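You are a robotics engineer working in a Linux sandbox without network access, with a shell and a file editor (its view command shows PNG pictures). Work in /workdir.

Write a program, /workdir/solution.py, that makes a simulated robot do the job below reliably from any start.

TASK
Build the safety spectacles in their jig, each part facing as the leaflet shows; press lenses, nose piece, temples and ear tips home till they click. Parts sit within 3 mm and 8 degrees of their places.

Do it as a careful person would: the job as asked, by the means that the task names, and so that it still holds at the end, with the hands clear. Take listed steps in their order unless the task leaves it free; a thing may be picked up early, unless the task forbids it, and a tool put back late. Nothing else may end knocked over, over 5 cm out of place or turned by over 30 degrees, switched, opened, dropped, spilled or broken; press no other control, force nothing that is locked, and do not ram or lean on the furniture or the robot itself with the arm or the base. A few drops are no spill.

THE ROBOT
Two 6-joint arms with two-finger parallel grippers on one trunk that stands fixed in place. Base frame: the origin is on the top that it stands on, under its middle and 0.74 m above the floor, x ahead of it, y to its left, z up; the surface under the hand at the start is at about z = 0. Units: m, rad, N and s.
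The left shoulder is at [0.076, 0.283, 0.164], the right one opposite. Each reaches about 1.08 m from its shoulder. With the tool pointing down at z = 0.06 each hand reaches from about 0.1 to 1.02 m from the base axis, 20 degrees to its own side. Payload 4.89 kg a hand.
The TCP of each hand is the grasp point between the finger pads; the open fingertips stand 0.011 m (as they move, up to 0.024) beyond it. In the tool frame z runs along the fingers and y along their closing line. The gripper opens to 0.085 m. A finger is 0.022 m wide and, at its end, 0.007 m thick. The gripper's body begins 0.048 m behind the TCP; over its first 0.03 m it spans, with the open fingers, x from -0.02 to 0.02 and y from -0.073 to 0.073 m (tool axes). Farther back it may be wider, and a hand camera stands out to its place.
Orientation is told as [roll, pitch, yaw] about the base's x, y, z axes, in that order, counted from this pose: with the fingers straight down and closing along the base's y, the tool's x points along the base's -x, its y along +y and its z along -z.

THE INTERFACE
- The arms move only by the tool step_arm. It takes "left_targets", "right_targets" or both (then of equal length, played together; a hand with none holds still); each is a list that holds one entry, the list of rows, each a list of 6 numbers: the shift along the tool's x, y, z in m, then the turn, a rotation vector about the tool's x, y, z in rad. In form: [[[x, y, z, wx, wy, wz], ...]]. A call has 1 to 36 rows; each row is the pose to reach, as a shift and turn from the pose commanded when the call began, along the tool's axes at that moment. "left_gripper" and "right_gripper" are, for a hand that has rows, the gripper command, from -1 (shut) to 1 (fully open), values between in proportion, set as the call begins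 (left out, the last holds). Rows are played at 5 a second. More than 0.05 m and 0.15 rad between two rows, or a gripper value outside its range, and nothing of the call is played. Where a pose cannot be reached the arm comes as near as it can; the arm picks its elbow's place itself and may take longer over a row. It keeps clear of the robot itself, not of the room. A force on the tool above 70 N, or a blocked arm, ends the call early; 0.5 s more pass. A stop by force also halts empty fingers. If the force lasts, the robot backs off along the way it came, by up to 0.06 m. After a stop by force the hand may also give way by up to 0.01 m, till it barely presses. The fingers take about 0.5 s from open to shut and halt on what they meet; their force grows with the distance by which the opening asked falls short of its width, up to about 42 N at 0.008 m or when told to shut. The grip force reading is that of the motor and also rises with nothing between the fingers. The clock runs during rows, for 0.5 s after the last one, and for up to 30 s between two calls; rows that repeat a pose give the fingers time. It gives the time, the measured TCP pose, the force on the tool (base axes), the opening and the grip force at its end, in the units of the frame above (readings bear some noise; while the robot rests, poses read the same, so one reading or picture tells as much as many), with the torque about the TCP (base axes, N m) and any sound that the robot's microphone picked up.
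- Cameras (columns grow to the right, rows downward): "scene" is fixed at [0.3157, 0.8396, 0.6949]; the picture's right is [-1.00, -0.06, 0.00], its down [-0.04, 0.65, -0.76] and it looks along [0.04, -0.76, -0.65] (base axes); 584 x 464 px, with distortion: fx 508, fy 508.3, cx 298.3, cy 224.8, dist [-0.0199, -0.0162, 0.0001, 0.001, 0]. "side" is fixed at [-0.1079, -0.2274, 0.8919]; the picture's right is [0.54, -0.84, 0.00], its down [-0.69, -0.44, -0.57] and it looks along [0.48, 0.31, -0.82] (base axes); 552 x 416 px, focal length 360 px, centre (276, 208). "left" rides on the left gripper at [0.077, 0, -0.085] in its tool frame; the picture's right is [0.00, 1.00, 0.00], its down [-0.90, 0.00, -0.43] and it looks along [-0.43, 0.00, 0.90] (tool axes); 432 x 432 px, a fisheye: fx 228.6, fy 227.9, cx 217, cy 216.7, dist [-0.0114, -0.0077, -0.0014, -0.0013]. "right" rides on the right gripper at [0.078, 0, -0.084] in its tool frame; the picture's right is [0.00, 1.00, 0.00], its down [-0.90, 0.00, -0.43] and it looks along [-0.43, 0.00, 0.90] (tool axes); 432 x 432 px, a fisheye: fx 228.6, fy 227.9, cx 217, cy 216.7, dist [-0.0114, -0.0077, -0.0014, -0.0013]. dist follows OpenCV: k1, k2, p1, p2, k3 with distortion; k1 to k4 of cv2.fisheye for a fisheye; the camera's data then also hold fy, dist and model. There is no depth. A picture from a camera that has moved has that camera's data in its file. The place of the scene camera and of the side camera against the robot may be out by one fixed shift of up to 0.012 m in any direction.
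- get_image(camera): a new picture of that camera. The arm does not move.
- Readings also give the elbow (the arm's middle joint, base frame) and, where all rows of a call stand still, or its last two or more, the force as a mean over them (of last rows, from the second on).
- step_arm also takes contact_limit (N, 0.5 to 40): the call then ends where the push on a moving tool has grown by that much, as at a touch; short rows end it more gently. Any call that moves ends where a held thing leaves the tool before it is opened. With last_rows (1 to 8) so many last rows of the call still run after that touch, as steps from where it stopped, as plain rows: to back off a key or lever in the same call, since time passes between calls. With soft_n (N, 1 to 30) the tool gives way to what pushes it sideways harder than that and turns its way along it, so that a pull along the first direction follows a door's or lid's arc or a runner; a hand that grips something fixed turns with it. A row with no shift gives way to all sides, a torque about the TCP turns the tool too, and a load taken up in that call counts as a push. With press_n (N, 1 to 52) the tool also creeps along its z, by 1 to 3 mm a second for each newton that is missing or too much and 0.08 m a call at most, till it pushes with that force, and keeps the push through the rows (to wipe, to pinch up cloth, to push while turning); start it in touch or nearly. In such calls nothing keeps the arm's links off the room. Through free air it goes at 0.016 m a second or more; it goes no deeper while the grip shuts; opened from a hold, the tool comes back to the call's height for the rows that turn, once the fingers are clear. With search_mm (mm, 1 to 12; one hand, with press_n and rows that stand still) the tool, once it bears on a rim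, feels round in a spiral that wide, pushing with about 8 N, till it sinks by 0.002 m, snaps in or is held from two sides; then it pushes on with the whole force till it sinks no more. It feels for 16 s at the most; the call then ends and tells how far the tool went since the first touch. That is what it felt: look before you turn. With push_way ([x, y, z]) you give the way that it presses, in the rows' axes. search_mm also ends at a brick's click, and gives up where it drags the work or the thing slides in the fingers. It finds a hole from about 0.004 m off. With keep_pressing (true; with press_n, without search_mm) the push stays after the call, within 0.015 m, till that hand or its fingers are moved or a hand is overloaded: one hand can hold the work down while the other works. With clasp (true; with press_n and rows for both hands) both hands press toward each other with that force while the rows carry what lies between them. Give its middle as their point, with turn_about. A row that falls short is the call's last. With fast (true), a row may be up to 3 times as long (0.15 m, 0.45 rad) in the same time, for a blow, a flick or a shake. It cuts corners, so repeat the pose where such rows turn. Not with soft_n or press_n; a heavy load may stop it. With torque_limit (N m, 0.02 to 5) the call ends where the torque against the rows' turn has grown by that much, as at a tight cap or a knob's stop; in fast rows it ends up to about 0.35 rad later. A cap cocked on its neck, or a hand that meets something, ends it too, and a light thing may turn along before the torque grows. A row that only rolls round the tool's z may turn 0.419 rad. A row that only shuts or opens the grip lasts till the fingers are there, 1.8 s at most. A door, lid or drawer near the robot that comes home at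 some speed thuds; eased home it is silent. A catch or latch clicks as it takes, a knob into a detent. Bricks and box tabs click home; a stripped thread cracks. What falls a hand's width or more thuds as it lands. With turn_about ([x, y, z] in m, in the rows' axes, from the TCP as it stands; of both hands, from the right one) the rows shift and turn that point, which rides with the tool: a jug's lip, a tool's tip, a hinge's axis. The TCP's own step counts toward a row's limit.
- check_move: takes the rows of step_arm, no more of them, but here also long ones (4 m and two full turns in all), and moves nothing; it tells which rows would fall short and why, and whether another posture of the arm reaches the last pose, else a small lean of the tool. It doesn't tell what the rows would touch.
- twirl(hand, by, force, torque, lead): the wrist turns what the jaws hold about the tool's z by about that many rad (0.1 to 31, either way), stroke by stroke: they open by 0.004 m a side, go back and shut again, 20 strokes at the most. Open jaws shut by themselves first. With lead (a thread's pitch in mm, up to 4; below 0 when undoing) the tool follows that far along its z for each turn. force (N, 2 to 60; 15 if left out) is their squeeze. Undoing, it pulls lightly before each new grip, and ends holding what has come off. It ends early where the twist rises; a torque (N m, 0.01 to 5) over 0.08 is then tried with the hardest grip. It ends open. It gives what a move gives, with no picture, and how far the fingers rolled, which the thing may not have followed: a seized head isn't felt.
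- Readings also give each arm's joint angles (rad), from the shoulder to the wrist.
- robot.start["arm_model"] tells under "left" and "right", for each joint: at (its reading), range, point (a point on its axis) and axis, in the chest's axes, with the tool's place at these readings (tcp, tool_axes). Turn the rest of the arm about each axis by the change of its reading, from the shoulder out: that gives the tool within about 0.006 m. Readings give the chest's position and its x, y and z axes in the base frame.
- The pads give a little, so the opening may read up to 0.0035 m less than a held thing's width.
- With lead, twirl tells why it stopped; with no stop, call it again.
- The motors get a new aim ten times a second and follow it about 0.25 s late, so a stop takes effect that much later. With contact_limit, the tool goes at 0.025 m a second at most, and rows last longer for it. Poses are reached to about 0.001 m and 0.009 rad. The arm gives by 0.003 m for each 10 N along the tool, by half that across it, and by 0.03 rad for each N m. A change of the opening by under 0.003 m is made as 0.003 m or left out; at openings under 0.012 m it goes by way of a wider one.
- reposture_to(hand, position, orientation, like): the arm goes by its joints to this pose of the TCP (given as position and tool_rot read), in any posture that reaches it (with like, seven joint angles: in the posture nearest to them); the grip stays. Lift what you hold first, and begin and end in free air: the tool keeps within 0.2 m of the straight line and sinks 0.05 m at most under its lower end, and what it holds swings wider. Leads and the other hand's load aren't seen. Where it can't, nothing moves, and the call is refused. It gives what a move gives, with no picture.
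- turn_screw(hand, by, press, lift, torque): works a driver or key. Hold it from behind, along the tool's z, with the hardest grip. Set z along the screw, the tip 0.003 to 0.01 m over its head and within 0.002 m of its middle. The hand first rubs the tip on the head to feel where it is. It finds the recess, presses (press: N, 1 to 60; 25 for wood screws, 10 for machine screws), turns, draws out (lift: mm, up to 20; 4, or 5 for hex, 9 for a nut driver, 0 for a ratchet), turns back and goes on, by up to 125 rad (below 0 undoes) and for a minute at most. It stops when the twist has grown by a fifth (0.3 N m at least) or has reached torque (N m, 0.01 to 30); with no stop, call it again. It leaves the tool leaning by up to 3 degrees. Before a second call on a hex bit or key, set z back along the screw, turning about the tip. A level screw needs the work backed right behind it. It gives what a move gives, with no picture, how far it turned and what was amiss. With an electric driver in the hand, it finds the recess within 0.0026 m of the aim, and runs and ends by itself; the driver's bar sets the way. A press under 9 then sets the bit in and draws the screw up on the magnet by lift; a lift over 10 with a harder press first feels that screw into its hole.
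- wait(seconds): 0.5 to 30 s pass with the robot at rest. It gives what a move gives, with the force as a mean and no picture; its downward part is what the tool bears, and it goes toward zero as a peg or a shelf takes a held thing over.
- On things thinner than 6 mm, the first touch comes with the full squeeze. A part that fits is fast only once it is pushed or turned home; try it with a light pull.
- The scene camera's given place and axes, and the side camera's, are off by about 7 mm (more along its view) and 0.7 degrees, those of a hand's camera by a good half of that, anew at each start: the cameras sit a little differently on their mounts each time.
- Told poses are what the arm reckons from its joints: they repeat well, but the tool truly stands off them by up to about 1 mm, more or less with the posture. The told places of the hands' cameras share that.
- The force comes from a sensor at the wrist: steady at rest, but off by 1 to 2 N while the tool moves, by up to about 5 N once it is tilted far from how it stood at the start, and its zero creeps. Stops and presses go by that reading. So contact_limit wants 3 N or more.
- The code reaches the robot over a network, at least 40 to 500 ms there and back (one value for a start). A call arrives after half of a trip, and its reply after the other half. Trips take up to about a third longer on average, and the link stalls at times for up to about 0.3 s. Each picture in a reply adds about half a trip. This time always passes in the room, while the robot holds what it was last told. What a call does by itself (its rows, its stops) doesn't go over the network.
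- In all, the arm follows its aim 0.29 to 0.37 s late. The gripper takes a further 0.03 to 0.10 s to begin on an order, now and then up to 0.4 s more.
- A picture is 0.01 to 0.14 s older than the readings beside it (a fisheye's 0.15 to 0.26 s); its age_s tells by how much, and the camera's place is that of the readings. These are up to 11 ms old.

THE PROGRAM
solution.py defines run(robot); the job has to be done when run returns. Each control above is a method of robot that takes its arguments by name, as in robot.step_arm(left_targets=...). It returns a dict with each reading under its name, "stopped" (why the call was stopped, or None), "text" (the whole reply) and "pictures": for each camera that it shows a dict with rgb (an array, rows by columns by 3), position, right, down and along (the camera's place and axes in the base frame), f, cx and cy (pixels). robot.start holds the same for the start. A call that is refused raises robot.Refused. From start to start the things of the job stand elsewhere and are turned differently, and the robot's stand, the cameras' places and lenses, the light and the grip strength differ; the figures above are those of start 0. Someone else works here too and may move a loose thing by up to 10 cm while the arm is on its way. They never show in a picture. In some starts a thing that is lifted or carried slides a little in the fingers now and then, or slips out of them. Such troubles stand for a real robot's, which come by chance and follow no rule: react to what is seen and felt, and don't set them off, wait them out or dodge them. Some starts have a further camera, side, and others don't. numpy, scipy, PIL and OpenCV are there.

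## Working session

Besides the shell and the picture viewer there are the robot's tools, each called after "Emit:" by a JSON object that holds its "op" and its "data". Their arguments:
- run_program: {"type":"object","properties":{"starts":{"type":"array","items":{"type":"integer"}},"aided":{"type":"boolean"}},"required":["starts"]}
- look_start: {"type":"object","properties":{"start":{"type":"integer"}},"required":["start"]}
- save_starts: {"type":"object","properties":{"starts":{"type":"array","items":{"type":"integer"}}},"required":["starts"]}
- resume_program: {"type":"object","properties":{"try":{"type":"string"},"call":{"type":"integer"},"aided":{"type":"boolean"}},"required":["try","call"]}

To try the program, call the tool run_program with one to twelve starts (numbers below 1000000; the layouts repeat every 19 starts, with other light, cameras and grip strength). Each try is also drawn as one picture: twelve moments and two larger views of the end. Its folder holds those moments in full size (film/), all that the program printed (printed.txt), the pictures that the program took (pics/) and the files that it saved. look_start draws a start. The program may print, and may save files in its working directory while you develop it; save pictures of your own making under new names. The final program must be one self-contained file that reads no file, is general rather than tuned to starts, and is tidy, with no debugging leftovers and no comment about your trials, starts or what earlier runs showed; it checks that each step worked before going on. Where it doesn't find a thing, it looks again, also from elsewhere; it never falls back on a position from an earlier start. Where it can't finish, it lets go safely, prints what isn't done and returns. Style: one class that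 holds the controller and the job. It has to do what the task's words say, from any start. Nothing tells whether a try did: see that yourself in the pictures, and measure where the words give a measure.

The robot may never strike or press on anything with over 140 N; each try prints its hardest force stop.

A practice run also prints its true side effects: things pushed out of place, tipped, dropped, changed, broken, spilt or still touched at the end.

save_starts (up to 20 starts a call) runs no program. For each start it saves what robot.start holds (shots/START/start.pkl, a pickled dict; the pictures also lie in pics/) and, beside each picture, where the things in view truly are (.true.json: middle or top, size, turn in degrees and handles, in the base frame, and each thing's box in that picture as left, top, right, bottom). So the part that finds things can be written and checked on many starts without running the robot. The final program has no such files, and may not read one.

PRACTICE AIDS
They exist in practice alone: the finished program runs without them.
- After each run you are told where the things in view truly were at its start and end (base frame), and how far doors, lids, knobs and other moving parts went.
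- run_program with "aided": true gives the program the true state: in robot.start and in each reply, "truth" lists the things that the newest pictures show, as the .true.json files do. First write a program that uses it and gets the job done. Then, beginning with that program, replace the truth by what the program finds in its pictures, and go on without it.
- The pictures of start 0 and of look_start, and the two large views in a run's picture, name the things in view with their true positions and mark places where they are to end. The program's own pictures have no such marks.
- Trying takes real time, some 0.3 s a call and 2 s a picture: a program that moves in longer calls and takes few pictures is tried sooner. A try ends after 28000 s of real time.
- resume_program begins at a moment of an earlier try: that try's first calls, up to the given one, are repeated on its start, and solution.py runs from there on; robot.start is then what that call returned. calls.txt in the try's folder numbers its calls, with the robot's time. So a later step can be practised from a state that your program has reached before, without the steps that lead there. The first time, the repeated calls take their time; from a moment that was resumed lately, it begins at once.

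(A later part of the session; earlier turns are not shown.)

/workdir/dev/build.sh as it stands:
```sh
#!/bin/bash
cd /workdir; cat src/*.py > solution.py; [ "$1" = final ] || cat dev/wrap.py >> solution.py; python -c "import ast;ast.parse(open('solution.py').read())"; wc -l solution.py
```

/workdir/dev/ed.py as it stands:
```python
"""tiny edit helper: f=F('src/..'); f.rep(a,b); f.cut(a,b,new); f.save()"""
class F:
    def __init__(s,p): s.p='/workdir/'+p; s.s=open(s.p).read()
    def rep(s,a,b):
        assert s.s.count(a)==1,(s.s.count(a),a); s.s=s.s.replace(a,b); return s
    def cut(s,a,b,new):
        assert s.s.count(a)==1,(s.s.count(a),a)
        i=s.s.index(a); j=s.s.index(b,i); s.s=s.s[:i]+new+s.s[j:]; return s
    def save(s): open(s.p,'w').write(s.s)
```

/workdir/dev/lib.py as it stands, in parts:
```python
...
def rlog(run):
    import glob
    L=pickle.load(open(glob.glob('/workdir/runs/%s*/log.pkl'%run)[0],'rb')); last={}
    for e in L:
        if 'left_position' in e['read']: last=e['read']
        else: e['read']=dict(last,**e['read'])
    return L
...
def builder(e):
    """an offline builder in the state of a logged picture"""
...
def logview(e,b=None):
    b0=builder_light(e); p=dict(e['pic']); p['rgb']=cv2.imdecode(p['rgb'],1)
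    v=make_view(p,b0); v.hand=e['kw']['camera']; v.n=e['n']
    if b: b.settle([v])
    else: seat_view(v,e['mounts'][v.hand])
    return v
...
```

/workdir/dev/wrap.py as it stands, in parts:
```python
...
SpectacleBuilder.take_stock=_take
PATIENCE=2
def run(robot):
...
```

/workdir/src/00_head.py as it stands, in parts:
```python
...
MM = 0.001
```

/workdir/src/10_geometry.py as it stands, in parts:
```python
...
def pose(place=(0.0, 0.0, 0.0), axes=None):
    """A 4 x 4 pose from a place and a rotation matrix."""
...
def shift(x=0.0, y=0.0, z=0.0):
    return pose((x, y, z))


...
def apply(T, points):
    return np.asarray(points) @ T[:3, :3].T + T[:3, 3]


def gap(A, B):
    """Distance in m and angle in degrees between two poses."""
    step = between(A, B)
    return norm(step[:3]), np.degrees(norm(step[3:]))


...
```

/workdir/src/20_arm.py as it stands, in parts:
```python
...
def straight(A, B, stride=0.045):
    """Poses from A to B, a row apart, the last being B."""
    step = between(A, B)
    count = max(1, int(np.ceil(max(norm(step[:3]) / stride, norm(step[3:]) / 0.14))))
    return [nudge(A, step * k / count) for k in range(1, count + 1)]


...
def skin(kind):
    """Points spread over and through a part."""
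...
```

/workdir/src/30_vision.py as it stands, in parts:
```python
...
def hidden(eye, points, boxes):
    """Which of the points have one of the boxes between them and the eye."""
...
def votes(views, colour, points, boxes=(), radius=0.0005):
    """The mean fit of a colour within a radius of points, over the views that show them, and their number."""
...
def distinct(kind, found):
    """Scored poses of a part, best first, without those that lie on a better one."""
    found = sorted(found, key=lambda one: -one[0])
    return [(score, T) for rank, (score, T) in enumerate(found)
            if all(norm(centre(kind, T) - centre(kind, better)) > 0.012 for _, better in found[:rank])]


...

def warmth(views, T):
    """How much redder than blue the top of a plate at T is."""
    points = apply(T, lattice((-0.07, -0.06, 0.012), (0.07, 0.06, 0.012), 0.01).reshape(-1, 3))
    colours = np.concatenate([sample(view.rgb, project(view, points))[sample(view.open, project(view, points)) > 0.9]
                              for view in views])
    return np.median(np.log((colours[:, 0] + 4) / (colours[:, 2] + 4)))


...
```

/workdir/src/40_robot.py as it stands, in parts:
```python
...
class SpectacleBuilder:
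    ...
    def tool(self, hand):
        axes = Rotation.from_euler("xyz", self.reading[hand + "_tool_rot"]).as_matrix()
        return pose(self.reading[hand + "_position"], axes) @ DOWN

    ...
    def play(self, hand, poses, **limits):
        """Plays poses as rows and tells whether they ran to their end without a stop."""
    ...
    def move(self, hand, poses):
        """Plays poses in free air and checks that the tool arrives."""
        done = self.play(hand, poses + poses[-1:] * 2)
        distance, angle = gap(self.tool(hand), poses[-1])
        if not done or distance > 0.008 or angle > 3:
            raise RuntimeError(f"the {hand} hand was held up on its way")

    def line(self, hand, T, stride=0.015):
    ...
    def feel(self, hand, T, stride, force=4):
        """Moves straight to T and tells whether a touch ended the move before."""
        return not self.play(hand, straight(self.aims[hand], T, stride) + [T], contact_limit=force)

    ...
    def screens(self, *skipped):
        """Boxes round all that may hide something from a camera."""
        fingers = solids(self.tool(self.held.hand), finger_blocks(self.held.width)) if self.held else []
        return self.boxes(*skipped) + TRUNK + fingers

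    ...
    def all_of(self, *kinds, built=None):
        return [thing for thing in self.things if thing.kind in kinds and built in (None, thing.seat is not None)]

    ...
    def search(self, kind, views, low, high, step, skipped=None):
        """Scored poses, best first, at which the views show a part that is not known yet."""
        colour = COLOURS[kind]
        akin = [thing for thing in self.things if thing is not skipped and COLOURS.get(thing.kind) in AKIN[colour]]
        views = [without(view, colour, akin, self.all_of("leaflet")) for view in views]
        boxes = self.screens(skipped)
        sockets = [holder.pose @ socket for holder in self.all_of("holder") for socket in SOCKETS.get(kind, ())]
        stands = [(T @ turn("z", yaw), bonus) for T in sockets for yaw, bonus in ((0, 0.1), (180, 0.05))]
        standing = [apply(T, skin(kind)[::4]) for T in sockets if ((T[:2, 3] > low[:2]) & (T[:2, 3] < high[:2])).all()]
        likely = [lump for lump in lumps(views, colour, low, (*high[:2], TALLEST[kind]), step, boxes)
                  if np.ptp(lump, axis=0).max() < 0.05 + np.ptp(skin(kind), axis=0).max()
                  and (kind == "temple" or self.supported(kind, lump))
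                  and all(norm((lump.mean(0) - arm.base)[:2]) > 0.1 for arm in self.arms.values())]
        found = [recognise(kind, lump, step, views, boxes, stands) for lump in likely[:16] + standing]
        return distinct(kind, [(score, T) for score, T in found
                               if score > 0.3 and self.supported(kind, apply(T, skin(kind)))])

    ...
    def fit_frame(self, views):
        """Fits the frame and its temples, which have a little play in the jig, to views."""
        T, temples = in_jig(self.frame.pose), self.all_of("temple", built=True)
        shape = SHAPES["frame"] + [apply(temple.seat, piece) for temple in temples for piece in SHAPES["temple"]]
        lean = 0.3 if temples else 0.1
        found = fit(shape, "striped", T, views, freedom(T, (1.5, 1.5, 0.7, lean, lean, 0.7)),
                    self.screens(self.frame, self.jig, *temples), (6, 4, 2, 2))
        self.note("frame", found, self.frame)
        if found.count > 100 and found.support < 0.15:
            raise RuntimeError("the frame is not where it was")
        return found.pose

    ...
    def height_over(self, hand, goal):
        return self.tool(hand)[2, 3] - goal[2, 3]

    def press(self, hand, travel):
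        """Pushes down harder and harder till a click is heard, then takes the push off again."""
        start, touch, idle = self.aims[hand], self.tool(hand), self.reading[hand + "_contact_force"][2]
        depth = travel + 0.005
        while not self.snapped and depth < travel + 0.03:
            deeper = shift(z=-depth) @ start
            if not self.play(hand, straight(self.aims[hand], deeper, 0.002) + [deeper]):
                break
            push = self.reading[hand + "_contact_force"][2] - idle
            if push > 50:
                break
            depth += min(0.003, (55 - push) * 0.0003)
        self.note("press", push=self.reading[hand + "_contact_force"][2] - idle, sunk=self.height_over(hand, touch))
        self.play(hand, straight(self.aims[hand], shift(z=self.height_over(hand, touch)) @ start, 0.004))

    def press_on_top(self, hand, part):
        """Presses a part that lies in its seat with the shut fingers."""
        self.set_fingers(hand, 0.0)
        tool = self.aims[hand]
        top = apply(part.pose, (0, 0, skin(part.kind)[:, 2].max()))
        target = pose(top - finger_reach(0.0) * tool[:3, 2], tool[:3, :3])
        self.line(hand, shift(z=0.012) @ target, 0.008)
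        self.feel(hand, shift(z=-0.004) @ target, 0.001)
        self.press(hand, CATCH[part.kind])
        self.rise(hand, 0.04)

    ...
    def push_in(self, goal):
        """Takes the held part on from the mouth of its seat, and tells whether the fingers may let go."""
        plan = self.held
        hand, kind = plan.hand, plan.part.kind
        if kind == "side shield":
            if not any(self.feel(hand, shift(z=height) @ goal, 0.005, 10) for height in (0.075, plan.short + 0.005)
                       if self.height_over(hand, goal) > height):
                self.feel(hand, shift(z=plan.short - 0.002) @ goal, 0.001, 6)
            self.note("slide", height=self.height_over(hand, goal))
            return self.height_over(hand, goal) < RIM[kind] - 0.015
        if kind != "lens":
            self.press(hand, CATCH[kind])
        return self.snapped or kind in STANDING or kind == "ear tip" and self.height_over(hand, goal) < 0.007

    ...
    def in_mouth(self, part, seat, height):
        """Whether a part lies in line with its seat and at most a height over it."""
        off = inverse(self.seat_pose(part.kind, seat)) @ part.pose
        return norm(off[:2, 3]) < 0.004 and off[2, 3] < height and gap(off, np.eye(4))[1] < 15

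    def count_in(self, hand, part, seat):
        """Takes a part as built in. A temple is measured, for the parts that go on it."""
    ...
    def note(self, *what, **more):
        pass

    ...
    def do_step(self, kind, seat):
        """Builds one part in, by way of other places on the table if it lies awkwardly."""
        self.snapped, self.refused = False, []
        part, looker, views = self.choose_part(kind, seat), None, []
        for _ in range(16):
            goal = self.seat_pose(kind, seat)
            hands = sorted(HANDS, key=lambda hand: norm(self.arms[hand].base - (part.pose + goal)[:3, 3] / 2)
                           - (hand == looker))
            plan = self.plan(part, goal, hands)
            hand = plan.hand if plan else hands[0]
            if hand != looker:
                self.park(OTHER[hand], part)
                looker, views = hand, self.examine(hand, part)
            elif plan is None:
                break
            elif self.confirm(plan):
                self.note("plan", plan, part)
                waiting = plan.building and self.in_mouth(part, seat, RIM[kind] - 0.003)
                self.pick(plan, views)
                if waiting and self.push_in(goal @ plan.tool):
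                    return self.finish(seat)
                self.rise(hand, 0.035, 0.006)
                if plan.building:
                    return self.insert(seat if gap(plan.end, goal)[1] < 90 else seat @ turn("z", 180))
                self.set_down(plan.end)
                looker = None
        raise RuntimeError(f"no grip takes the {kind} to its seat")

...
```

View /workdir/v/a.png

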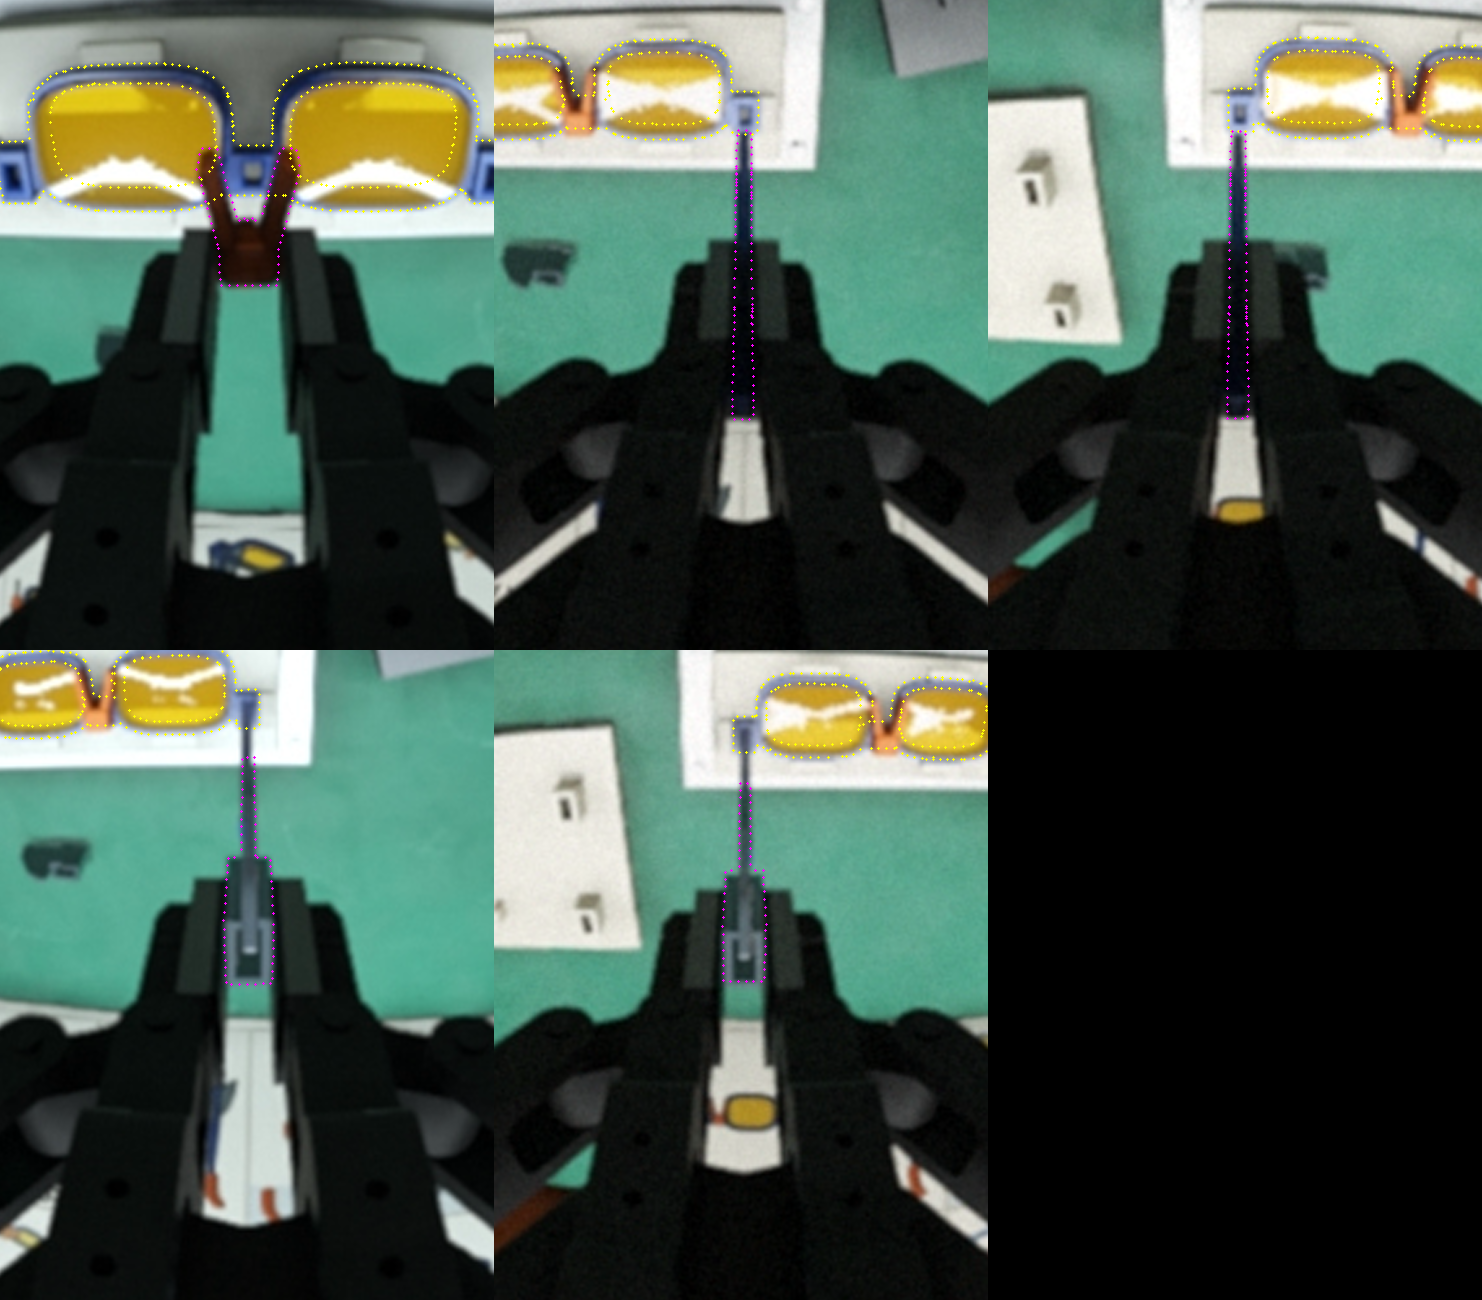

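```bash
cd /workdir/dev; python - <<'EOF'
from ed import F
f=F('src/40_robot.py')
f.rep('''        if not done or distance > 0.008 or angle > 3:
            raise RuntimeError(f"the {hand} hand was held up on its way")
''','''        if distance > 0.003:
            self.aims[hand] = self.tool(hand)
        if not done or distance > 0.015 or angle > 3:
            raise RuntimeError(f"the {hand} hand was held up on its way")
''')
f.cut("    def press(self, hand, travel):","    def press_on_top(",'''    def press(self, hand, travel):
        """Pushes down harder and harder till a click is heard, then takes the push off again by feel."""
        start, idle = self.aims[hand], self.reading[hand + "_contact_force"][2]
        touch = self.tool(hand)

        def push():
            return self.reading[hand + "_contact_force"][2] - idle

        depth = travel + 0.004
        while not self.snapped and depth < travel + 0.03 and push() < 50:
            deeper = shift(z=-depth) @ start
            if not self.play(hand, straight(self.aims[hand], deeper, 0.002) + [deeper]):
                break
            depth += min(0.003, (55 - push()) * 0.0003)
        self.note("press", push=push(), sunk=self.height_over(hand, touch))
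        for _ in range(5):
            if push() > 3:
                self.play(hand, [shift(z=0.00025 * push()) @ self.aims[hand]] * 2)
        self.aims[hand] = self.tool(hand)

''')
f.rep("found.count > 100 and found.support < 0.15","found.count > 100 and found.support < 0.07")
f.rep('''        return distinct(kind, [(score, T) for score, T in found
''','''        if kind == "side shield":
            found += [find_sleeve(views, temple.pose, self.screens(skipped, temple))
                      for temple in self.all_of("temple", built=True) if inside(temple.pose)
                      and all(gap(temple.pose, other.pose)[0] > 0.01 for other in self.all_of(kind, built=True))]
        return distinct(kind, [(score, T) for score, T in found
''')
f.rep('''        standing = [apply(T, skin(kind)[::4]) for T in sockets if ((T[:2, 3] > low[:2]) & (T[:2, 3] < high[:2])).all()]
''','''
        def inside(T):
            return ((T[:2, 3] > low[:2]) & (T[:2, 3] < high[:2])).all()

        standing = [apply(T, skin(kind)[::4]) for T in sockets if inside(T)]
''')
f.rep('''            elif plan is None:
                break
''','''                if kind == "side shield" and self.in_mouth(part, seat, 0.003):
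                    return self.count_in(hand, part, seat)
            elif plan is None:
                break
''')
f.save()
f=F('src/30_vision.py')
f.rep('''def warmth(''','''def find_sleeve(views, T, boxes):
    """A score and a pose for a shield on the temple at T, from the stretch in which the temple's blue is hidden."""
    heights = np.arange(0, 116) * MM
    axis = np.column_stack([0 * heights, np.interp(heights, (0.03, 0.088), (-0.001, 0.0025)), heights])
    share, count = votes(views, "blue", apply(T, axis), boxes)
    covered = np.where(count > 0.5, 1 - 2 * share, 0)
    scores = [covered[low + 2:low + 18].mean() - covered[low + 26:low + 36].mean() - 0.004 * low for low in range(80)]
    return max(scores) / 2, T @ shift(z=heights[np.argmax(scores)])


def warmth(''').save()
EOF
cat > d6.py <<'EOF'
from lib import *
for a in sys.argv[1:]:
    run,n0,n1=a.split(':'); L=rlog(run); P=[x for x in L if 'pic' in x and int(n0)<=x['n']<=int(n1)]; b=builder(P[-1]); vs=[logview(e,b) for e in P]
    for k in (3,len(vs)):
      for t in b.all_of('temple',built=True):
        sh=[s for s in b.all_of('side shield') if gap(s.pose,t.pose)[0]<.02]
        s,T=find_sleeve(vs[:k],t.pose,b.screens(t,*sh))
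        axis=np.column_stack([np.zeros(24),np.interp(np.arange(24)*.004,(0.03, 0.088), (-0.001, 0.0025)),np.arange(24)*.004]); sh_,c=votes(vs[:k],'blue',apply(t.pose,axis),b.screens(t,*sh))
        print(a,k,'y %.3f'%t.pose[1,3],'%.2f h %.0f'%(s,(T-t.pose)[2,3]*1000),''.join('%d'%min(9,x*10) if n>.5 else '-' for x,n in zip(sh_,c)))
EOF
python d6.py 023_start1:331:350 023_start1:351:384 023_start2:321:339 023_start2:340:371 023_start3:326:345 023_start3:380:398 023_start3:399:430 023_start2:408:426
```

```text
023_start1:331:350 3 y 0.017 0.99 h 0 000000999999999999999999
023_start1:331:350 3 y -0.115 0.00 h 0 999999999999999999999999
023_start1:331:350 5 y 0.017 0.97 h 0 200002999999999999999999
023_start1:331:350 5 y -0.115 -0.00 h 0 999999999999999999999999
023_start1:351:384 3 y 0.017 0.83 h 0 000025789999999999999999
023_start1:351:384 3 y -0.115 0.04 h 10 999999999999999999999999
023_start1:351:384 8 y 0.017 0.79 h 1 100025789999999999999999
023_start1:351:384 8 y -0.115 0.02 h 15 999988888998999999999999
023_start2:321:339 3 y -0.017 -0.00 h 0 999999999999999999999999
023_start2:321:339 3 y 0.116 0.84 h 0 300002988899999999999999
023_start2:321:339 5 y -0.017 -0.00 h 0 999999999999999999999999
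023_start2:321:339 5 y 0.116 0.76 h 1 621003998899999999999999
023_start2:340:371 3 y -0.017 0.17 h 21 999988777789999999999999
023_start2:340:371 3 y 0.116 0.29 h 1 666767999999998878888889
023_start2:340:371 8 y -0.017 0.02 h 14 999988888888889999999998
023_start2:340:371 8 y 0.116 0.60 h 2 543336899999999999999999
023_start3:326:345 3 y 0.065 0.77 h 0 101222999999999999999999
023_start3:326:345 3 y -0.068 -0.00 h 0 999999999999999999999999
023_start3:326:345 5 y 0.065 0.67 h 0 223333999999999999999999
023_start3:326:345 5 y -0.068 0.00 h 0 999999999999999999999999
023_start3:380:398 3 y 0.066 0.60 h 3 234222889999999999999999
023_start3:380:398 3 y -0.067 0.97 h 2 000001999999999999999999
023_start3:380:398 5 y 0.066 0.73 h 0 222113999999999999999999
023_start3:380:398 5 y -0.067 0.84 h 0 111112999999999999999999
023_start3:399:430 3 y 0.066 0.56 h 0 100135666666666666666666
023_start3:399:430 3 y -0.067 0.83 h 3 420004789999999999999999
023_start3:399:430 8 y 0.066 0.74 h 0 100024788888888888888888
023_start3:399:430 8 y -0.067 0.68 h 1 210114678888888888888787
023_start2:408:426 3 y -0.017 0.09 h 0 879999999999999999999999
023_start2:408:426 3 y 0.116 0.91 h 37 100002995200007999999999
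023_start2:408:426 5 y -0.017 0.07 h 0 889999999999999999999999
023_start2:408:426 5 y 0.116 0.79 h 37 421101996310118999999999
```

```bash
cd /workdir; sed -i 's/self.in_mouth(part, seat, 0.003)/self.in_mouth(part, seat, 0.0045)/' src/40_robot.py; sed -i 's/^PATIENCE=2/PATIENCE=3/' dev/wrap.py; dev/build.sh; (for i in $(seq 1 150); do free -m | sed -n 2p; sleep 15; done > /tmp/mem.txt 2>&1 &)
```

```text
1759 solution.py
```

Emit:
{"op": "run_program", "data": {"starts": [0,2,4,5,6,8,10,12,13,26], "aided": true}}

```text
start 0: the program ran to its end; ended at 841 s after 439 calls; force stops 1, the hardest at 70 N; side effects: none; picture: runs/024_start0/film.png
truly, at the start (base frame, m): side shield middle [0.184, -0.105, 0.017], turned 89.0 degrees; side shield middle [0.18, 0.041, 0.017], turned -112.0 degrees; nose piece middle [0.222, 0.096, 0.006], turned 90.0 degrees; safety lens middle [0.348, 0.402, 0.025], turned -109.0 degrees; safety frame temple middle [0.315, -0.035, 0.066], turned -111.0 degrees; ear tip middle [0.267, -0.145, 0.034], turned -111.0 degrees; safety lens middle [0.319, 0.317, 0.025], turned -109.0 degrees; safety frame temple middle [0.383, -0.061, 0.066], turned -111.0 degrees; ear tip middle [0.335, -0.171, 0.034], turned -111.0 degrees; leaflet middle [0.555, 0.065, 0.133], turned -92.0 degrees; sealed screw box middle [0.67, 0.674, 0.105], turned -86.0 degrees; temple holder middle [0.325, -0.103, 0.015], turned -111.0 degrees; sealed poly bag box middle [0.68, -0.37, 0.035], turned -93.0 degrees
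truly, at the end (base frame, m): side shield middle [0.298, 0.083, 0.051], turned -89.0 degrees; side shield middle [0.298, 0.217, 0.051], turned -91.0 degrees; nose piece middle [0.301, 0.15, 0.037], turned -89.0 degrees; safety lens middle [0.3, 0.117, 0.031], turned -90.0 degrees; safety frame temple middle [0.309, 0.083, 0.088], turned -90.0 degrees; ear tip middle [0.306, 0.216, 0.157], turned -89.0 degrees; safety lens middle [0.3, 0.183, 0.031], turned -90.0 degrees; safety frame temple middle [0.309, 0.216, 0.088], turned -91.0 degrees; ear tip middle [0.306, 0.083, 0.157], turned -91.0 degrees; sealed poly bag box middle [0.68, -0.37, 0.035], turned -93.0 degrees; lens rest middle [0.305, 0.369, 0.011], turned -109.0 degrees
the spectacles are built
END built 9 calls 439 sim 840 real 982 cpu 122 slid169 slid172 moved292 moved355

start 2: the program ran to its end; ended at 774 s after 440 calls; force stops 0; side effects: none; picture: runs/024_start2/film.png
truly, at the start (base frame, m): side shield middle [0.146, -0.092, 0.017], turned 86.0 degrees; side shield middle [0.173, -0.237, 0.017], turned 172.0 degrees; nose piece middle [0.409, 0.082, 0.006], turned -84.0 degrees; safety lens middle [0.341, 0.319, 0.025], turned -94.0 degrees; safety frame temple middle [0.243, -0.132, 0.066], turned -87.0 degrees; ear tip middle [0.242, -0.253, 0.034], turned -87.0 degrees; safety lens middle [0.335, 0.23, 0.025], turned -94.0 degrees; safety frame temple middle [0.315, -0.129, 0.066], turned -87.0 degrees; ear tip middle [0.314, -0.249, 0.034], turned -87.0 degrees; leaflet middle [0.563, 0.019, 0.133], turned -87.0 degrees; sealed poly bag box middle [0.63, -0.47, 0.035], turned -93.0 degrees; temple holder middle [0.279, -0.191, 0.015], turned -87.0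 degrees; lens rest middle [0.308, 0.276, 0.011], turned -94.0 degrees
truly, at the end (base frame, m): side shield middle [0.248, 0.117, 0.051], turned -90.0 degrees; side shield middle [0.248, -0.016, 0.051], turned -89.0 degrees; nose piece middle [0.251, 0.05, 0.035], turned -91.0 degrees; safety lens middle [0.25, 0.083, 0.031], turned -90.0 degrees; safety frame temple middle [0.259, -0.016, 0.088], turned -89.0 degrees; ear tip middle [0.255, -0.016, 0.157], turned -90.0 degrees; safety lens middle [0.25, 0.017, 0.031], turned -90.0 degrees; safety frame temple middle [0.26, 0.117, 0.088], turned -90.0 degrees; ear tip middle [0.256, 0.117, 0.157], turned -90.0 degrees; sealed screw box middle [0.62, 0.574, 0.105], turned -86.0 degrees; sealed poly bag box middle [0.63, -0.47, 0.035], turned -93.0 degrees; sealed screw box middle [0.62, 0.58, 0.035], turned -93.0 degrees
the spectacles are built
END built 9 calls 440 sim 774 real 900 cpu 102 slid174 moved304 moved351

start 4: the program ran to its end; ended at 1074 s after 524 calls; force stops 1, the hardest at 70 N; side effects: none; picture: runs/024_start4/film.png
truly, at the start (base frame, m): side shield middle [0.174, 0.228, 0.005], turned 139.0 degrees; side shield middle [0.266, -0.138, 0.017], turned 1.0 degrees; nose piece middle [0.42, 0.379, 0.006], turned 163.0 degrees; safety lens middle [0.259, 0.379, 0.025], turned -94.0 degrees; safety frame temple middle [0.131, -0.114, 0.066], turned -67.0 degrees; ear tip middle [0.173, -0.227, 0.034], turned -67.0 degrees; safety lens middle [0.252, 0.289, 0.025], turned -94.0 degrees; safety frame temple middle [0.197, -0.086, 0.066], turned -67.0 degrees; ear tip middle [0.239, -0.199, 0.034], turned -67.0 degrees; leaflet middle [0.532, 0.065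, 0.133], turned -96.0 degrees; sealed screw box middle [0.57, 0.624, 0.105], turned -86.0 degrees; safety frame bench lamp switch middle [0.637, 0.753, 0.341], turned to 20.0 degrees (shut 0.0, open 20.0); sealed screw box middle [0.57, 0.63, 0.035], turned -93.0 degrees; safety frame front middle [0.2, 0.1, 0.03], turned -90.0 degrees; steel test ball middle [0.194, 0.492, 0.012], turned -75.0 degrees; lens rest middle [0.226, 0.336, 0.011], turned -94.0 degrees
truly, at the end (base frame, m): side shield middle [0.174, 0.228, 0.005], turned 139.0 degrees; side shield middle [0.197, 0.167, 0.051], turned -90.0 degrees; nose piece middle [0.201, 0.1, 0.035], turned -90.0 degrees; safety lens middle [0.2, 0.133, 0.031], turned -89.0 degrees; safety frame temple middle [0.209, 0.167, 0.088], turned -90.0 degrees; ear tip middle [0.172, -0.227, 0.034], turned -67.0 degrees; safety lens middle [0.2, 0.067, 0.031], turned -90.0 degrees; safety frame temple middle [0.209, 0.034, 0.088], turned -90.0 degrees; ear tip middle [0.239, -0.198, 0.034], turned -67.0 degrees; safety frame bench lamp switch middle [0.637, 0.753, 0.341], turned to 20.0 degrees (shut 0.0, open 20.0); sealed poly bag box middle [0.58, -0.42, 0.035], turned -93.0 degrees; sealed screw box middle [0.603, 0.617, 0.105], turned -96.0 degrees
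truly, parts that move: safety frame bench lamp switch turns from 0 (shut) to 20 (open) degrees: 20 at the start, 20 to 20 on the way, 20 at the end
lens: the lens did not click
side shield: the side shield is not where it was seen
side shield: the side shield is not where it was seen
not done: side shield, ear tip, ear tip
END built 6 calls 524 sim 1073 real 1127 cpu 167 moved446

start 5: the program ran to its end; ended at 1142 s after 561 calls; force stops 0; side effects: none; picture: runs/024_start5/film.png
truly, at the start (base frame, m): side shield middle [0.103, 0.067, 0.017], turned -160.0 degrees; side shield middle [0.272, 0.107, 0.005], turned 146.0 degrees; nose piece middle [0.316, 0.162, 0.006], turned -111.0 degrees; safety lens middle [0.235, 0.313, 0.025], turned -106.0 degrees; safety frame temple middle [0.142, -0.194, 0.066], turned -59.0 degrees; ear tip middle [0.197, -0.301, 0.034], turned -59.0 degrees; safety lens middle [0.21, 0.226, 0.025], turned -106.0 degrees; safety frame temple middle [0.204, -0.158, 0.066], turned -59.0 degrees; ear tip middle [0.259, -0.264, 0.034], turned -59.0 degrees; sealed screw box middle [0.57, 0.574, 0.105], turned -86.0 degrees; sealed screw box middle [0.57, 0.58, 0.035], turned -93.0 degrees; leaflet middle [0.501, -0.025, 0.133], turned -93.0 degrees; sealed poly bag box middle [0.58, -0.47, 0.035], turned -93.0 degrees
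truly, at the end (base frame, m): side shield middle [0.103, 0.067, 0.017], turned -160.0 degrees; side shield middle [0.126, 0.163, 0.004], turned -24.0 degrees; nose piece middle [0.199, 0.051, 0.037], turned -95.0 degrees; safety lens middle [0.195, 0.018, 0.034], turned -95.0 degrees; safety frame temple middle [0.218, 0.116, 0.089], turned -95.0 degrees; ear tip middle [0.19, -0.301, 0.034], turned -64.0 degrees; safety lens middle [0.2, 0.084, 0.034], turned -94.0 degrees; safety frame temple middle [0.208, -0.017, 0.089], turned -94.0 degrees; ear tip middle [0.254, -0.269, 0.034], turned -64.0 degrees; safety frame bench lamp switch middle [0.637, 0.703, 0.341], turned to 20.0 degrees (shut 0.0, open 20.0); sealed screw box middle [0.57, 0.574, 0.105], turned -86.0 degrees; sealed poly bag box middle [0.58, -0.47, 0.035], turned -93.0 degrees; sealed screw box middle [0.57, 0.58, 0.035], turned -93.0 degrees
truly, parts that move: safety frame bench lamp switch turns from 0 (shut) to 20 (open) degrees: 20 at the start, 20 to 20 on the way, 20 at the end
temple: the frame is not where it was
temple: the temple does not go in
side shield: the side shield is not where it was seen
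not done: side shield, side shield, ear tip, ear tip
END built 5 calls 561 sim 1142 real 1181 cpu 147 slid84 moved220 moved220 moved220 moved222 moved222 moved222 moved225 moved225 moved225 moved226 moved226

start 6: the program ran to its end; ended at 931 s after 443 calls; force stops 1, the hardest at 70 N; side effects: none; picture: runs/024_start6/film.png
truly, at the start (base frame, m): side shield middle [0.346, 0.04, 0.025], turned 167.0 degrees; side shield middle [0.462, -0.197, 0.004], turned 125.0 degrees; nose piece middle [0.45, 0.1, 0.006], turned -51.0 degrees; safety lens middle [0.266, 0.306, 0.025], turned -86.0 degrees; safety frame temple middle [0.299, -0.173, 0.066], turned -57.0 degrees; ear tip middle [0.359, -0.277, 0.034], turned -57.0 degrees; safety lens middle [0.272, 0.216, 0.025], turned -86.0 degrees; safety frame temple middle [0.359, -0.134, 0.066], turned -57.0 degrees; ear tip middle [0.419, -0.238, 0.034], turned -57.0 degrees; sealed poly bag box middle [0.68, -0.47, 0.035], turned -93.0 degrees; sealed screw box middle [0.67, 0.574, 0.105], turned -86.0 degrees; leaflet middle [0.595, 0.024, 0.133], turned -87.0 degrees; sealed screw box middle [0.67, 0.58, 0.035], turned -93.0 degrees; temple holder middle [0.359, -0.205, 0.015], turned -57.0 degrees; steel test ball middle [0.275, 0.406, 0.012], turned -128.0 degrees; odds tin middle [0.275, 0.406, 0.009], turned -128.0 degrees
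truly, at the end (base frame, m): side shield middle [0.297, 0.117, 0.051], turned -92.0 degrees; side shield middle [0.462, -0.197, 0.004], turned 125.0 degrees; nose piece middle [0.3, 0.05, 0.035], turned -89.0 degrees; safety lens middle [0.3, 0.083, 0.031], turned -90.0 degrees; safety frame temple middle [0.309, -0.016, 0.088], turned -90.0 degrees; ear tip middle [0.357, -0.275, 0.034], turned -57.0 degrees; safety lens middle [0.3, 0.017, 0.031], turned -90.0 degrees; safety frame temple middle [0.308, 0.117, 0.088], turned -90.0 degrees; ear tip middle [0.417, -0.235, 0.034], turned -57.0 degrees; sealed screw box middle [0.67, 0.574, 0.105], turned -86.0 degrees; sealed poly bag box middle [0.68, -0.47, 0.035], turned -93.0 degrees
side shield: no grip takes the side shield to its seat
side shield: no grip takes the side shield to its seat
side shield: no grip takes the side shield to its seat
not done: side shield, ear tip, ear tip
END built 6 calls 443 sim 930 real 993 cpu 131 slid128 slid295 moved298 moved331

start 8: the program ran to its end; ended at 781 s after 429 calls; force stops 0; side effects: none; picture: runs/024_start8/film.png
truly, at the start (base frame, m): side shield middle [0.314, -0.061, 0.017], turned 134.0 degrees; side shield middle [0.193, 0.095, 0.022], turned 51.0 degrees; nose piece middle [0.14, -0.02, 0.006], turned 20.0 degrees; safety lens middle [0.334, 0.314, 0.025], turned -82.0 degrees; safety frame temple middle [0.125, -0.148, 0.066], turned -90.0 degrees; ear tip middle [0.118, -0.268, 0.034], turned -90.0 degrees; safety lens middle [0.346, 0.225, 0.025], turned -82.0 degrees; safety frame temple middle [0.197, -0.148, 0.066], turned -90.0 degrees; ear tip middle [0.19, -0.268, 0.034], turned -90.0 degrees; leaflet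 middle [0.524, 0.09, 0.133], turned -90.0 degrees; sealed poly bag box middle [0.63, -0.47, 0.035], turned -93.0 degrees; lens rest middle [0.311, 0.266, 0.011], turned -82.0 degrees; safety frame front middle [0.25, 0.05, 0.03], turned -90.0 degrees
truly, at the end (base frame, m): side shield middle [0.248, 0.116, 0.051], turned -90.0 degrees; side shield middle [0.193, 0.095, 0.022], turned 51.0 degrees; nose piece middle [0.251, 0.049, 0.035], turned -90.0 degrees; safety lens middle [0.25, 0.082, 0.031], turned -90.0 degrees; safety frame temple middle [0.259, 0.116, 0.088], turned -91.0 degrees; ear tip middle [0.118, -0.269, 0.034], turned -90.0 degrees; safety lens middle [0.25, 0.016, 0.031], turned -90.0 degrees; safety frame temple middle [0.26, -0.017, 0.088], turned -90.0 degrees; ear tip middle [0.19, -0.269, 0.034], turned -90.0 degrees; sealed screw box middle [0.62, 0.574, 0.105], turned -86.0 degrees; sealed poly bag box middle [0.63, -0.47, 0.035], turned -93.0 degrees
truly, parts that move: safety frame bench lamp switch turns from 0 (shut) to 20 (open) degrees: 20 at the start, 20 to 20 on the way, 20 at the end
side shield: the side shield is not where it was seen
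side shield: the side shield is not where it was seen
side shield: the side shield is not where it was seen
not done: side shield, ear tip, ear tip
END built 6 calls 429 sim 780 real 948 cpu 145

start 10: the program ran to its end; ended at 840 s after 493 calls; force stops 0; side effects: none; picture: runs/024_start10/film.png
truly, at the start (base frame, m): side shield middle [0.333, -0.306, 0.017], turned 104.0 degrees; side shield middle [0.308, -0.073, 0.009], turned -93.0 degrees; nose piece middle [0.215, -0.006, 0.006], turned -7.0 degrees; safety lens middle [0.352, 0.311, 0.025], turned -91.0 degrees; safety frame temple middle [0.341, -0.113, 0.066], turned -91.0 degrees; ear tip middle [0.332, -0.233, 0.034], turned -91.0 degrees; safety lens middle [0.35, 0.221, 0.025], turned -91.0 degrees; safety frame temple middle [0.412, -0.115, 0.066], turned -91.0 degrees; ear tip middle [0.404, -0.234, 0.034], turned -91.0 degrees; leaflet middle [0.587, 0.034, 0.133], turned -88.0 degrees; sealed poly bag box middle [0.68, -0.47, 0.035], turned -93.0 degrees; safety frame front middle [0.3, 0.05, 0.03], turned -90.0 degrees; lens rest middle [0.321, 0.267, 0.011], turned -91.0 degrees; temple holder middle [0.372, -0.174, 0.015], turned -91.0 degrees
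truly, at the end (base frame, m): side shield middle [0.297, 0.116, 0.051], turned -89.0 degrees; side shield middle [0.299, -0.017, 0.051], turned -89.0 degrees; nose piece middle [0.301, 0.05, 0.035], turned -89.0 degrees; safety lens middle [0.3, 0.083, 0.031], turned -89.0 degrees; safety frame temple middle [0.31, -0.017, 0.088], turned -89.0 degrees; ear tip middle [0.306, -0.017, 0.157], turned -89.0 degrees; safety lens middle [0.3, 0.017, 0.031], turned -89.0 degrees; safety frame temple middle [0.308, 0.116, 0.088], turned -90.0 degrees; ear tip middle [0.304, 0.116, 0.157], turned -89.0 degrees; safety frame bench lamp switch middle [0.737, 0.703, 0.341], turned to 20.0 degrees (shut 0.0, open 20.0); sealed screw box middle [0.67, 0.574, 0.105], turned -86.0 degrees; steel test ball middle [0.364, 0.408, 0.012], turned -75.0 degrees; odds tin middle [0.364, 0.408, 0.009], turned -75.0 degrees; sealed poly bag box middle [0.68, -0.47, 0.035], turned -93.0 degrees
truly, parts that move: safety frame bench lamp switch turns from 0 (shut) to 20 (open) degrees: 20 at the start, 20 to 20 on the way, 20 at the end
the spectacles are built
END built 9 calls 493 sim 839 real 897 cpu 119 slid174 moved325 moved369 moved376 moved409 slid481

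start 12: the program ran to its end; ended at 885 s after 446 calls; force stops 0; side effects: none; picture: runs/024_start12/film.png
truly, at the start (base frame, m): side shield middle [0.26, -0.092, 0.025], turned -89.0 degrees; side shield middle [0.348, -0.179, 0.017], turned 129.0 degrees; nose piece middle [0.085, 0.027, 0.006], turned -96.0 degrees; safety lens middle [0.242, 0.27, 0.025], turned -101.0 degrees; safety frame temple middle [0.226, -0.167, 0.066], turned -96.0 degrees; ear tip middle [0.207, -0.285, 0.034], turned -96.0 degrees; safety lens middle [0.224, 0.182, 0.025], turned -101.0 degrees; safety frame temple middle [0.298, -0.175, 0.066], turned -96.0 degrees; ear tip middle [0.279, -0.293, 0.034], turned -96.0 degrees; sealed poly bag box middle [0.63, -0.52, 0.035], turned -93.0 degrees; leaflet middle [0.518, -0.088, 0.133], turned -90.0 degrees
truly, at the end (base frame, m): side shield middle [0.26, -0.092, 0.025], turned -89.0 degrees; side shield middle [0.247, 0.066, 0.051], turned -90.0 degrees; nose piece middle [0.251, 0.0, 0.035], turned -89.0 degrees; safety lens middle [0.25, 0.033, 0.031], turned -89.0 degrees; safety frame temple middle [0.26, -0.067, 0.088], turned -90.0 degrees; ear tip middle [0.207, -0.286, 0.034], turned -96.0 degrees; safety lens middle [0.25, -0.033, 0.031], turned -89.0 degrees; safety frame temple middle [0.259, 0.066, 0.088], turned -90.0 degrees; ear tip middle [0.279, -0.293, 0.034], turned -96.0 degrees; sealed screw box middle [0.621, 0.523, 0.105], turned -86.0 degrees; steel test ball middle [0.362, 0.385, 0.012], turned -85.0 degrees; odds tin middle [0.362, 0.385, 0.009], turned -85.0 degrees; sealed screw box middle [0.62, 0.53, 0.035], turned -93.0 degrees; sealed poly bag box middle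 [0.63, -0.52, 0.035], turned -93.0 degrees
truly, parts that move: safety frame bench lamp switch turns from 0 (shut) to 20 (open) degrees: 20 at the start, 20 to 20 on the way, 20 at the end
side shield: the side shield is not where it was seen
side shield: the side shield is not where it was seen
side shield: the side shield is not where it was seen
not done: side shield, ear tip, ear tip
END built 6 calls 446 sim 884 real 951 cpu 119 slid104

start 13: the program ran to its end; ended at 1221 s after 673 calls; force stops 0; side effects: none; picture: runs/024_start13/film.png
truly, at the start (base frame, m): side shield middle [0.216, -0.1, 0.029], turned -48.0 degrees; side shield middle [0.425, -0.059, 0.017], turned 38.0 degrees; nose piece middle [0.187, 0.104, 0.006], turned 134.0 degrees; safety lens middle [0.349, 0.348, 0.025], turned -95.0 degrees; safety frame temple middle [0.213, -0.047, 0.066], turned -124.0 degrees; ear tip middle [0.141, -0.143, 0.034], turned -124.0 degrees; safety lens middle [0.341, 0.258, 0.025], turned -95.0 degrees; safety frame temple middle [0.273, -0.087, 0.066], turned -124.0 degrees; ear tip middle [0.201, -0.183, 0.034], turned -124.0 degrees; leaflet middle [0.61, 0.066, 0.133], turned -88.0 degrees; sealed poly bag box middle [0.68, -0.42, 0.035], turned -93.0 degrees; lens rest middle [0.315, 0.305, 0.011], turned -95.0 degrees; safety frame front middle [0.3, 0.1, 0.03], turned -90.0 degrees; temple holder middle [0.207, -0.115, 0.015], turned -124.0 degrees; steel test ball middle [0.338, 0.492, 0.012], turned -64.0 degrees; odds tin middle [0.338, 0.492, 0.009], turned -64.0 degrees
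truly, at the end (base frame, m): side shield middle [0.297, 0.034, 0.051], turned -89.0 degrees; side shield middle [0.298, 0.167, 0.051], turned -90.0 degrees; nose piece middle [0.301, 0.101, 0.035], turned -91.0 degrees; safety lens middle [0.3, 0.133, 0.031], turned -91.0 degrees; safety frame temple middle [0.31, 0.167, 0.088], turned -91.0 degrees; ear tip middle [0.306, 0.167, 0.157], turned -90.0 degrees; safety lens middle [0.3, 0.067, 0.031], turned -91.0 degrees; safety frame temple middle [0.308, 0.034, 0.088], turned -90.0 degrees; ear tip middle [0.304, 0.034, 0.157], turned -90.0 degrees; sealed screw box middle [0.67, 0.624, 0.105], turned -86.0 degrees; sealed poly bag box middle [0.68, -0.42, 0.035], turned -93.0 degrees; steel test ball middle [0.338, 0.492, 0.012], turned -64.0 degrees; odds tin middle [0.338, 0.492, 0.009], turned -64.0 degrees
temple: the frame is not where it was
temple: the temple does not go in
the spectacles are built
END built 9 calls 673 sim 1220 real 1279 cpu 164 slid132 slid183 moved224 moved224 moved224 moved224 moved226 moved226 moved226 moved226 moved229 moved229

start 26: the program ran to its end; ended at 1105 s after 621 calls; force stops 0; side effects: none; picture: runs/024_start26/film.png
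truly, at the start (base frame, m): side shield middle [0.414, -0.177, 0.017], turned 6.0 degrees; side shield middle [0.401, 0.03, 0.017], turned 31.0 degrees; nose piece middle [0.175, 0.252, 0.011], turned 147.0 degrees; safety lens middle [0.299, 0.359, 0.025], turned -109.0 degrees; safety frame temple middle [0.274, -0.082, 0.066], turned -104.0 degrees; ear tip middle [0.239, -0.197, 0.034], turned -104.0 degrees; safety lens middle [0.27, 0.274, 0.025], turned -109.0 degrees; safety frame temple middle [0.344, -0.099, 0.066], turned -104.0 degrees; ear tip middle [0.308, -0.214, 0.034], turned -104.0 degrees; leaflet middle [0.555, 0.092, 0.133], turned -89.0 degrees; steel test ball middle [0.404, 0.345, 0.012], turned -78.0 degrees; odds tin middle [0.404, 0.345, 0.009], turned -78.0 degrees; sealed poly bag box middle [0.68, -0.42, 0.035], turned -93.0 degrees; temple holder middle [0.291, -0.148, 0.015], turned -104.0 degrees; safety frame front middle [0.3, 0.1, 0.03], turned -90.0 degrees; sealed screw box middle [0.67, 0.624, 0.105], turned -86.0 degrees
truly, at the end (base frame, m): side shield middle [0.298, 0.034, 0.051], turned -91.0 degrees; side shield middle [0.299, 0.167, 0.051], turned -89.0 degrees; nose piece middle [0.301, 0.1, 0.035], turned -90.0 degrees; safety lens middle [0.301, 0.133, 0.031], turned -90.0 degrees; safety frame temple middle [0.31, 0.167, 0.088], turned -89.0 degrees; ear tip middle [0.306, 0.167, 0.157], turned -90.0 degrees; safety lens middle [0.3, 0.067, 0.031], turned -90.0 degrees; safety frame temple middle [0.309, 0.034, 0.088], turned -90.0 degrees; ear tip middle [0.305, 0.034, 0.157], turned -90.0 degrees; steel test ball middle [0.404, 0.345, 0.012], turned -78.0 degrees; odds tin middle [0.404, 0.345, 0.009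], turned -78.0 degrees; sealed screw box middle [0.67, 0.624, 0.105], turned -86.0 degrees; sealed poly bag box middle [0.68, -0.42, 0.035], turned -93.0 degrees
truly, parts that move: safety frame bench lamp switch turns from 0 (shut) to 20 (open) degrees: 20 at the start, 20 to 20 on the way, 20 at the end
temple: the frame is not where it was
side shield: the side shield is not down on its temple
the spectacles are built
END built 9 calls 621 sim 1105 real 1163 cpu 152 slid186 moved217 moved217 moved217 moved219 moved219 moved219 moved222 moved222 moved222 moved223 moved223
```

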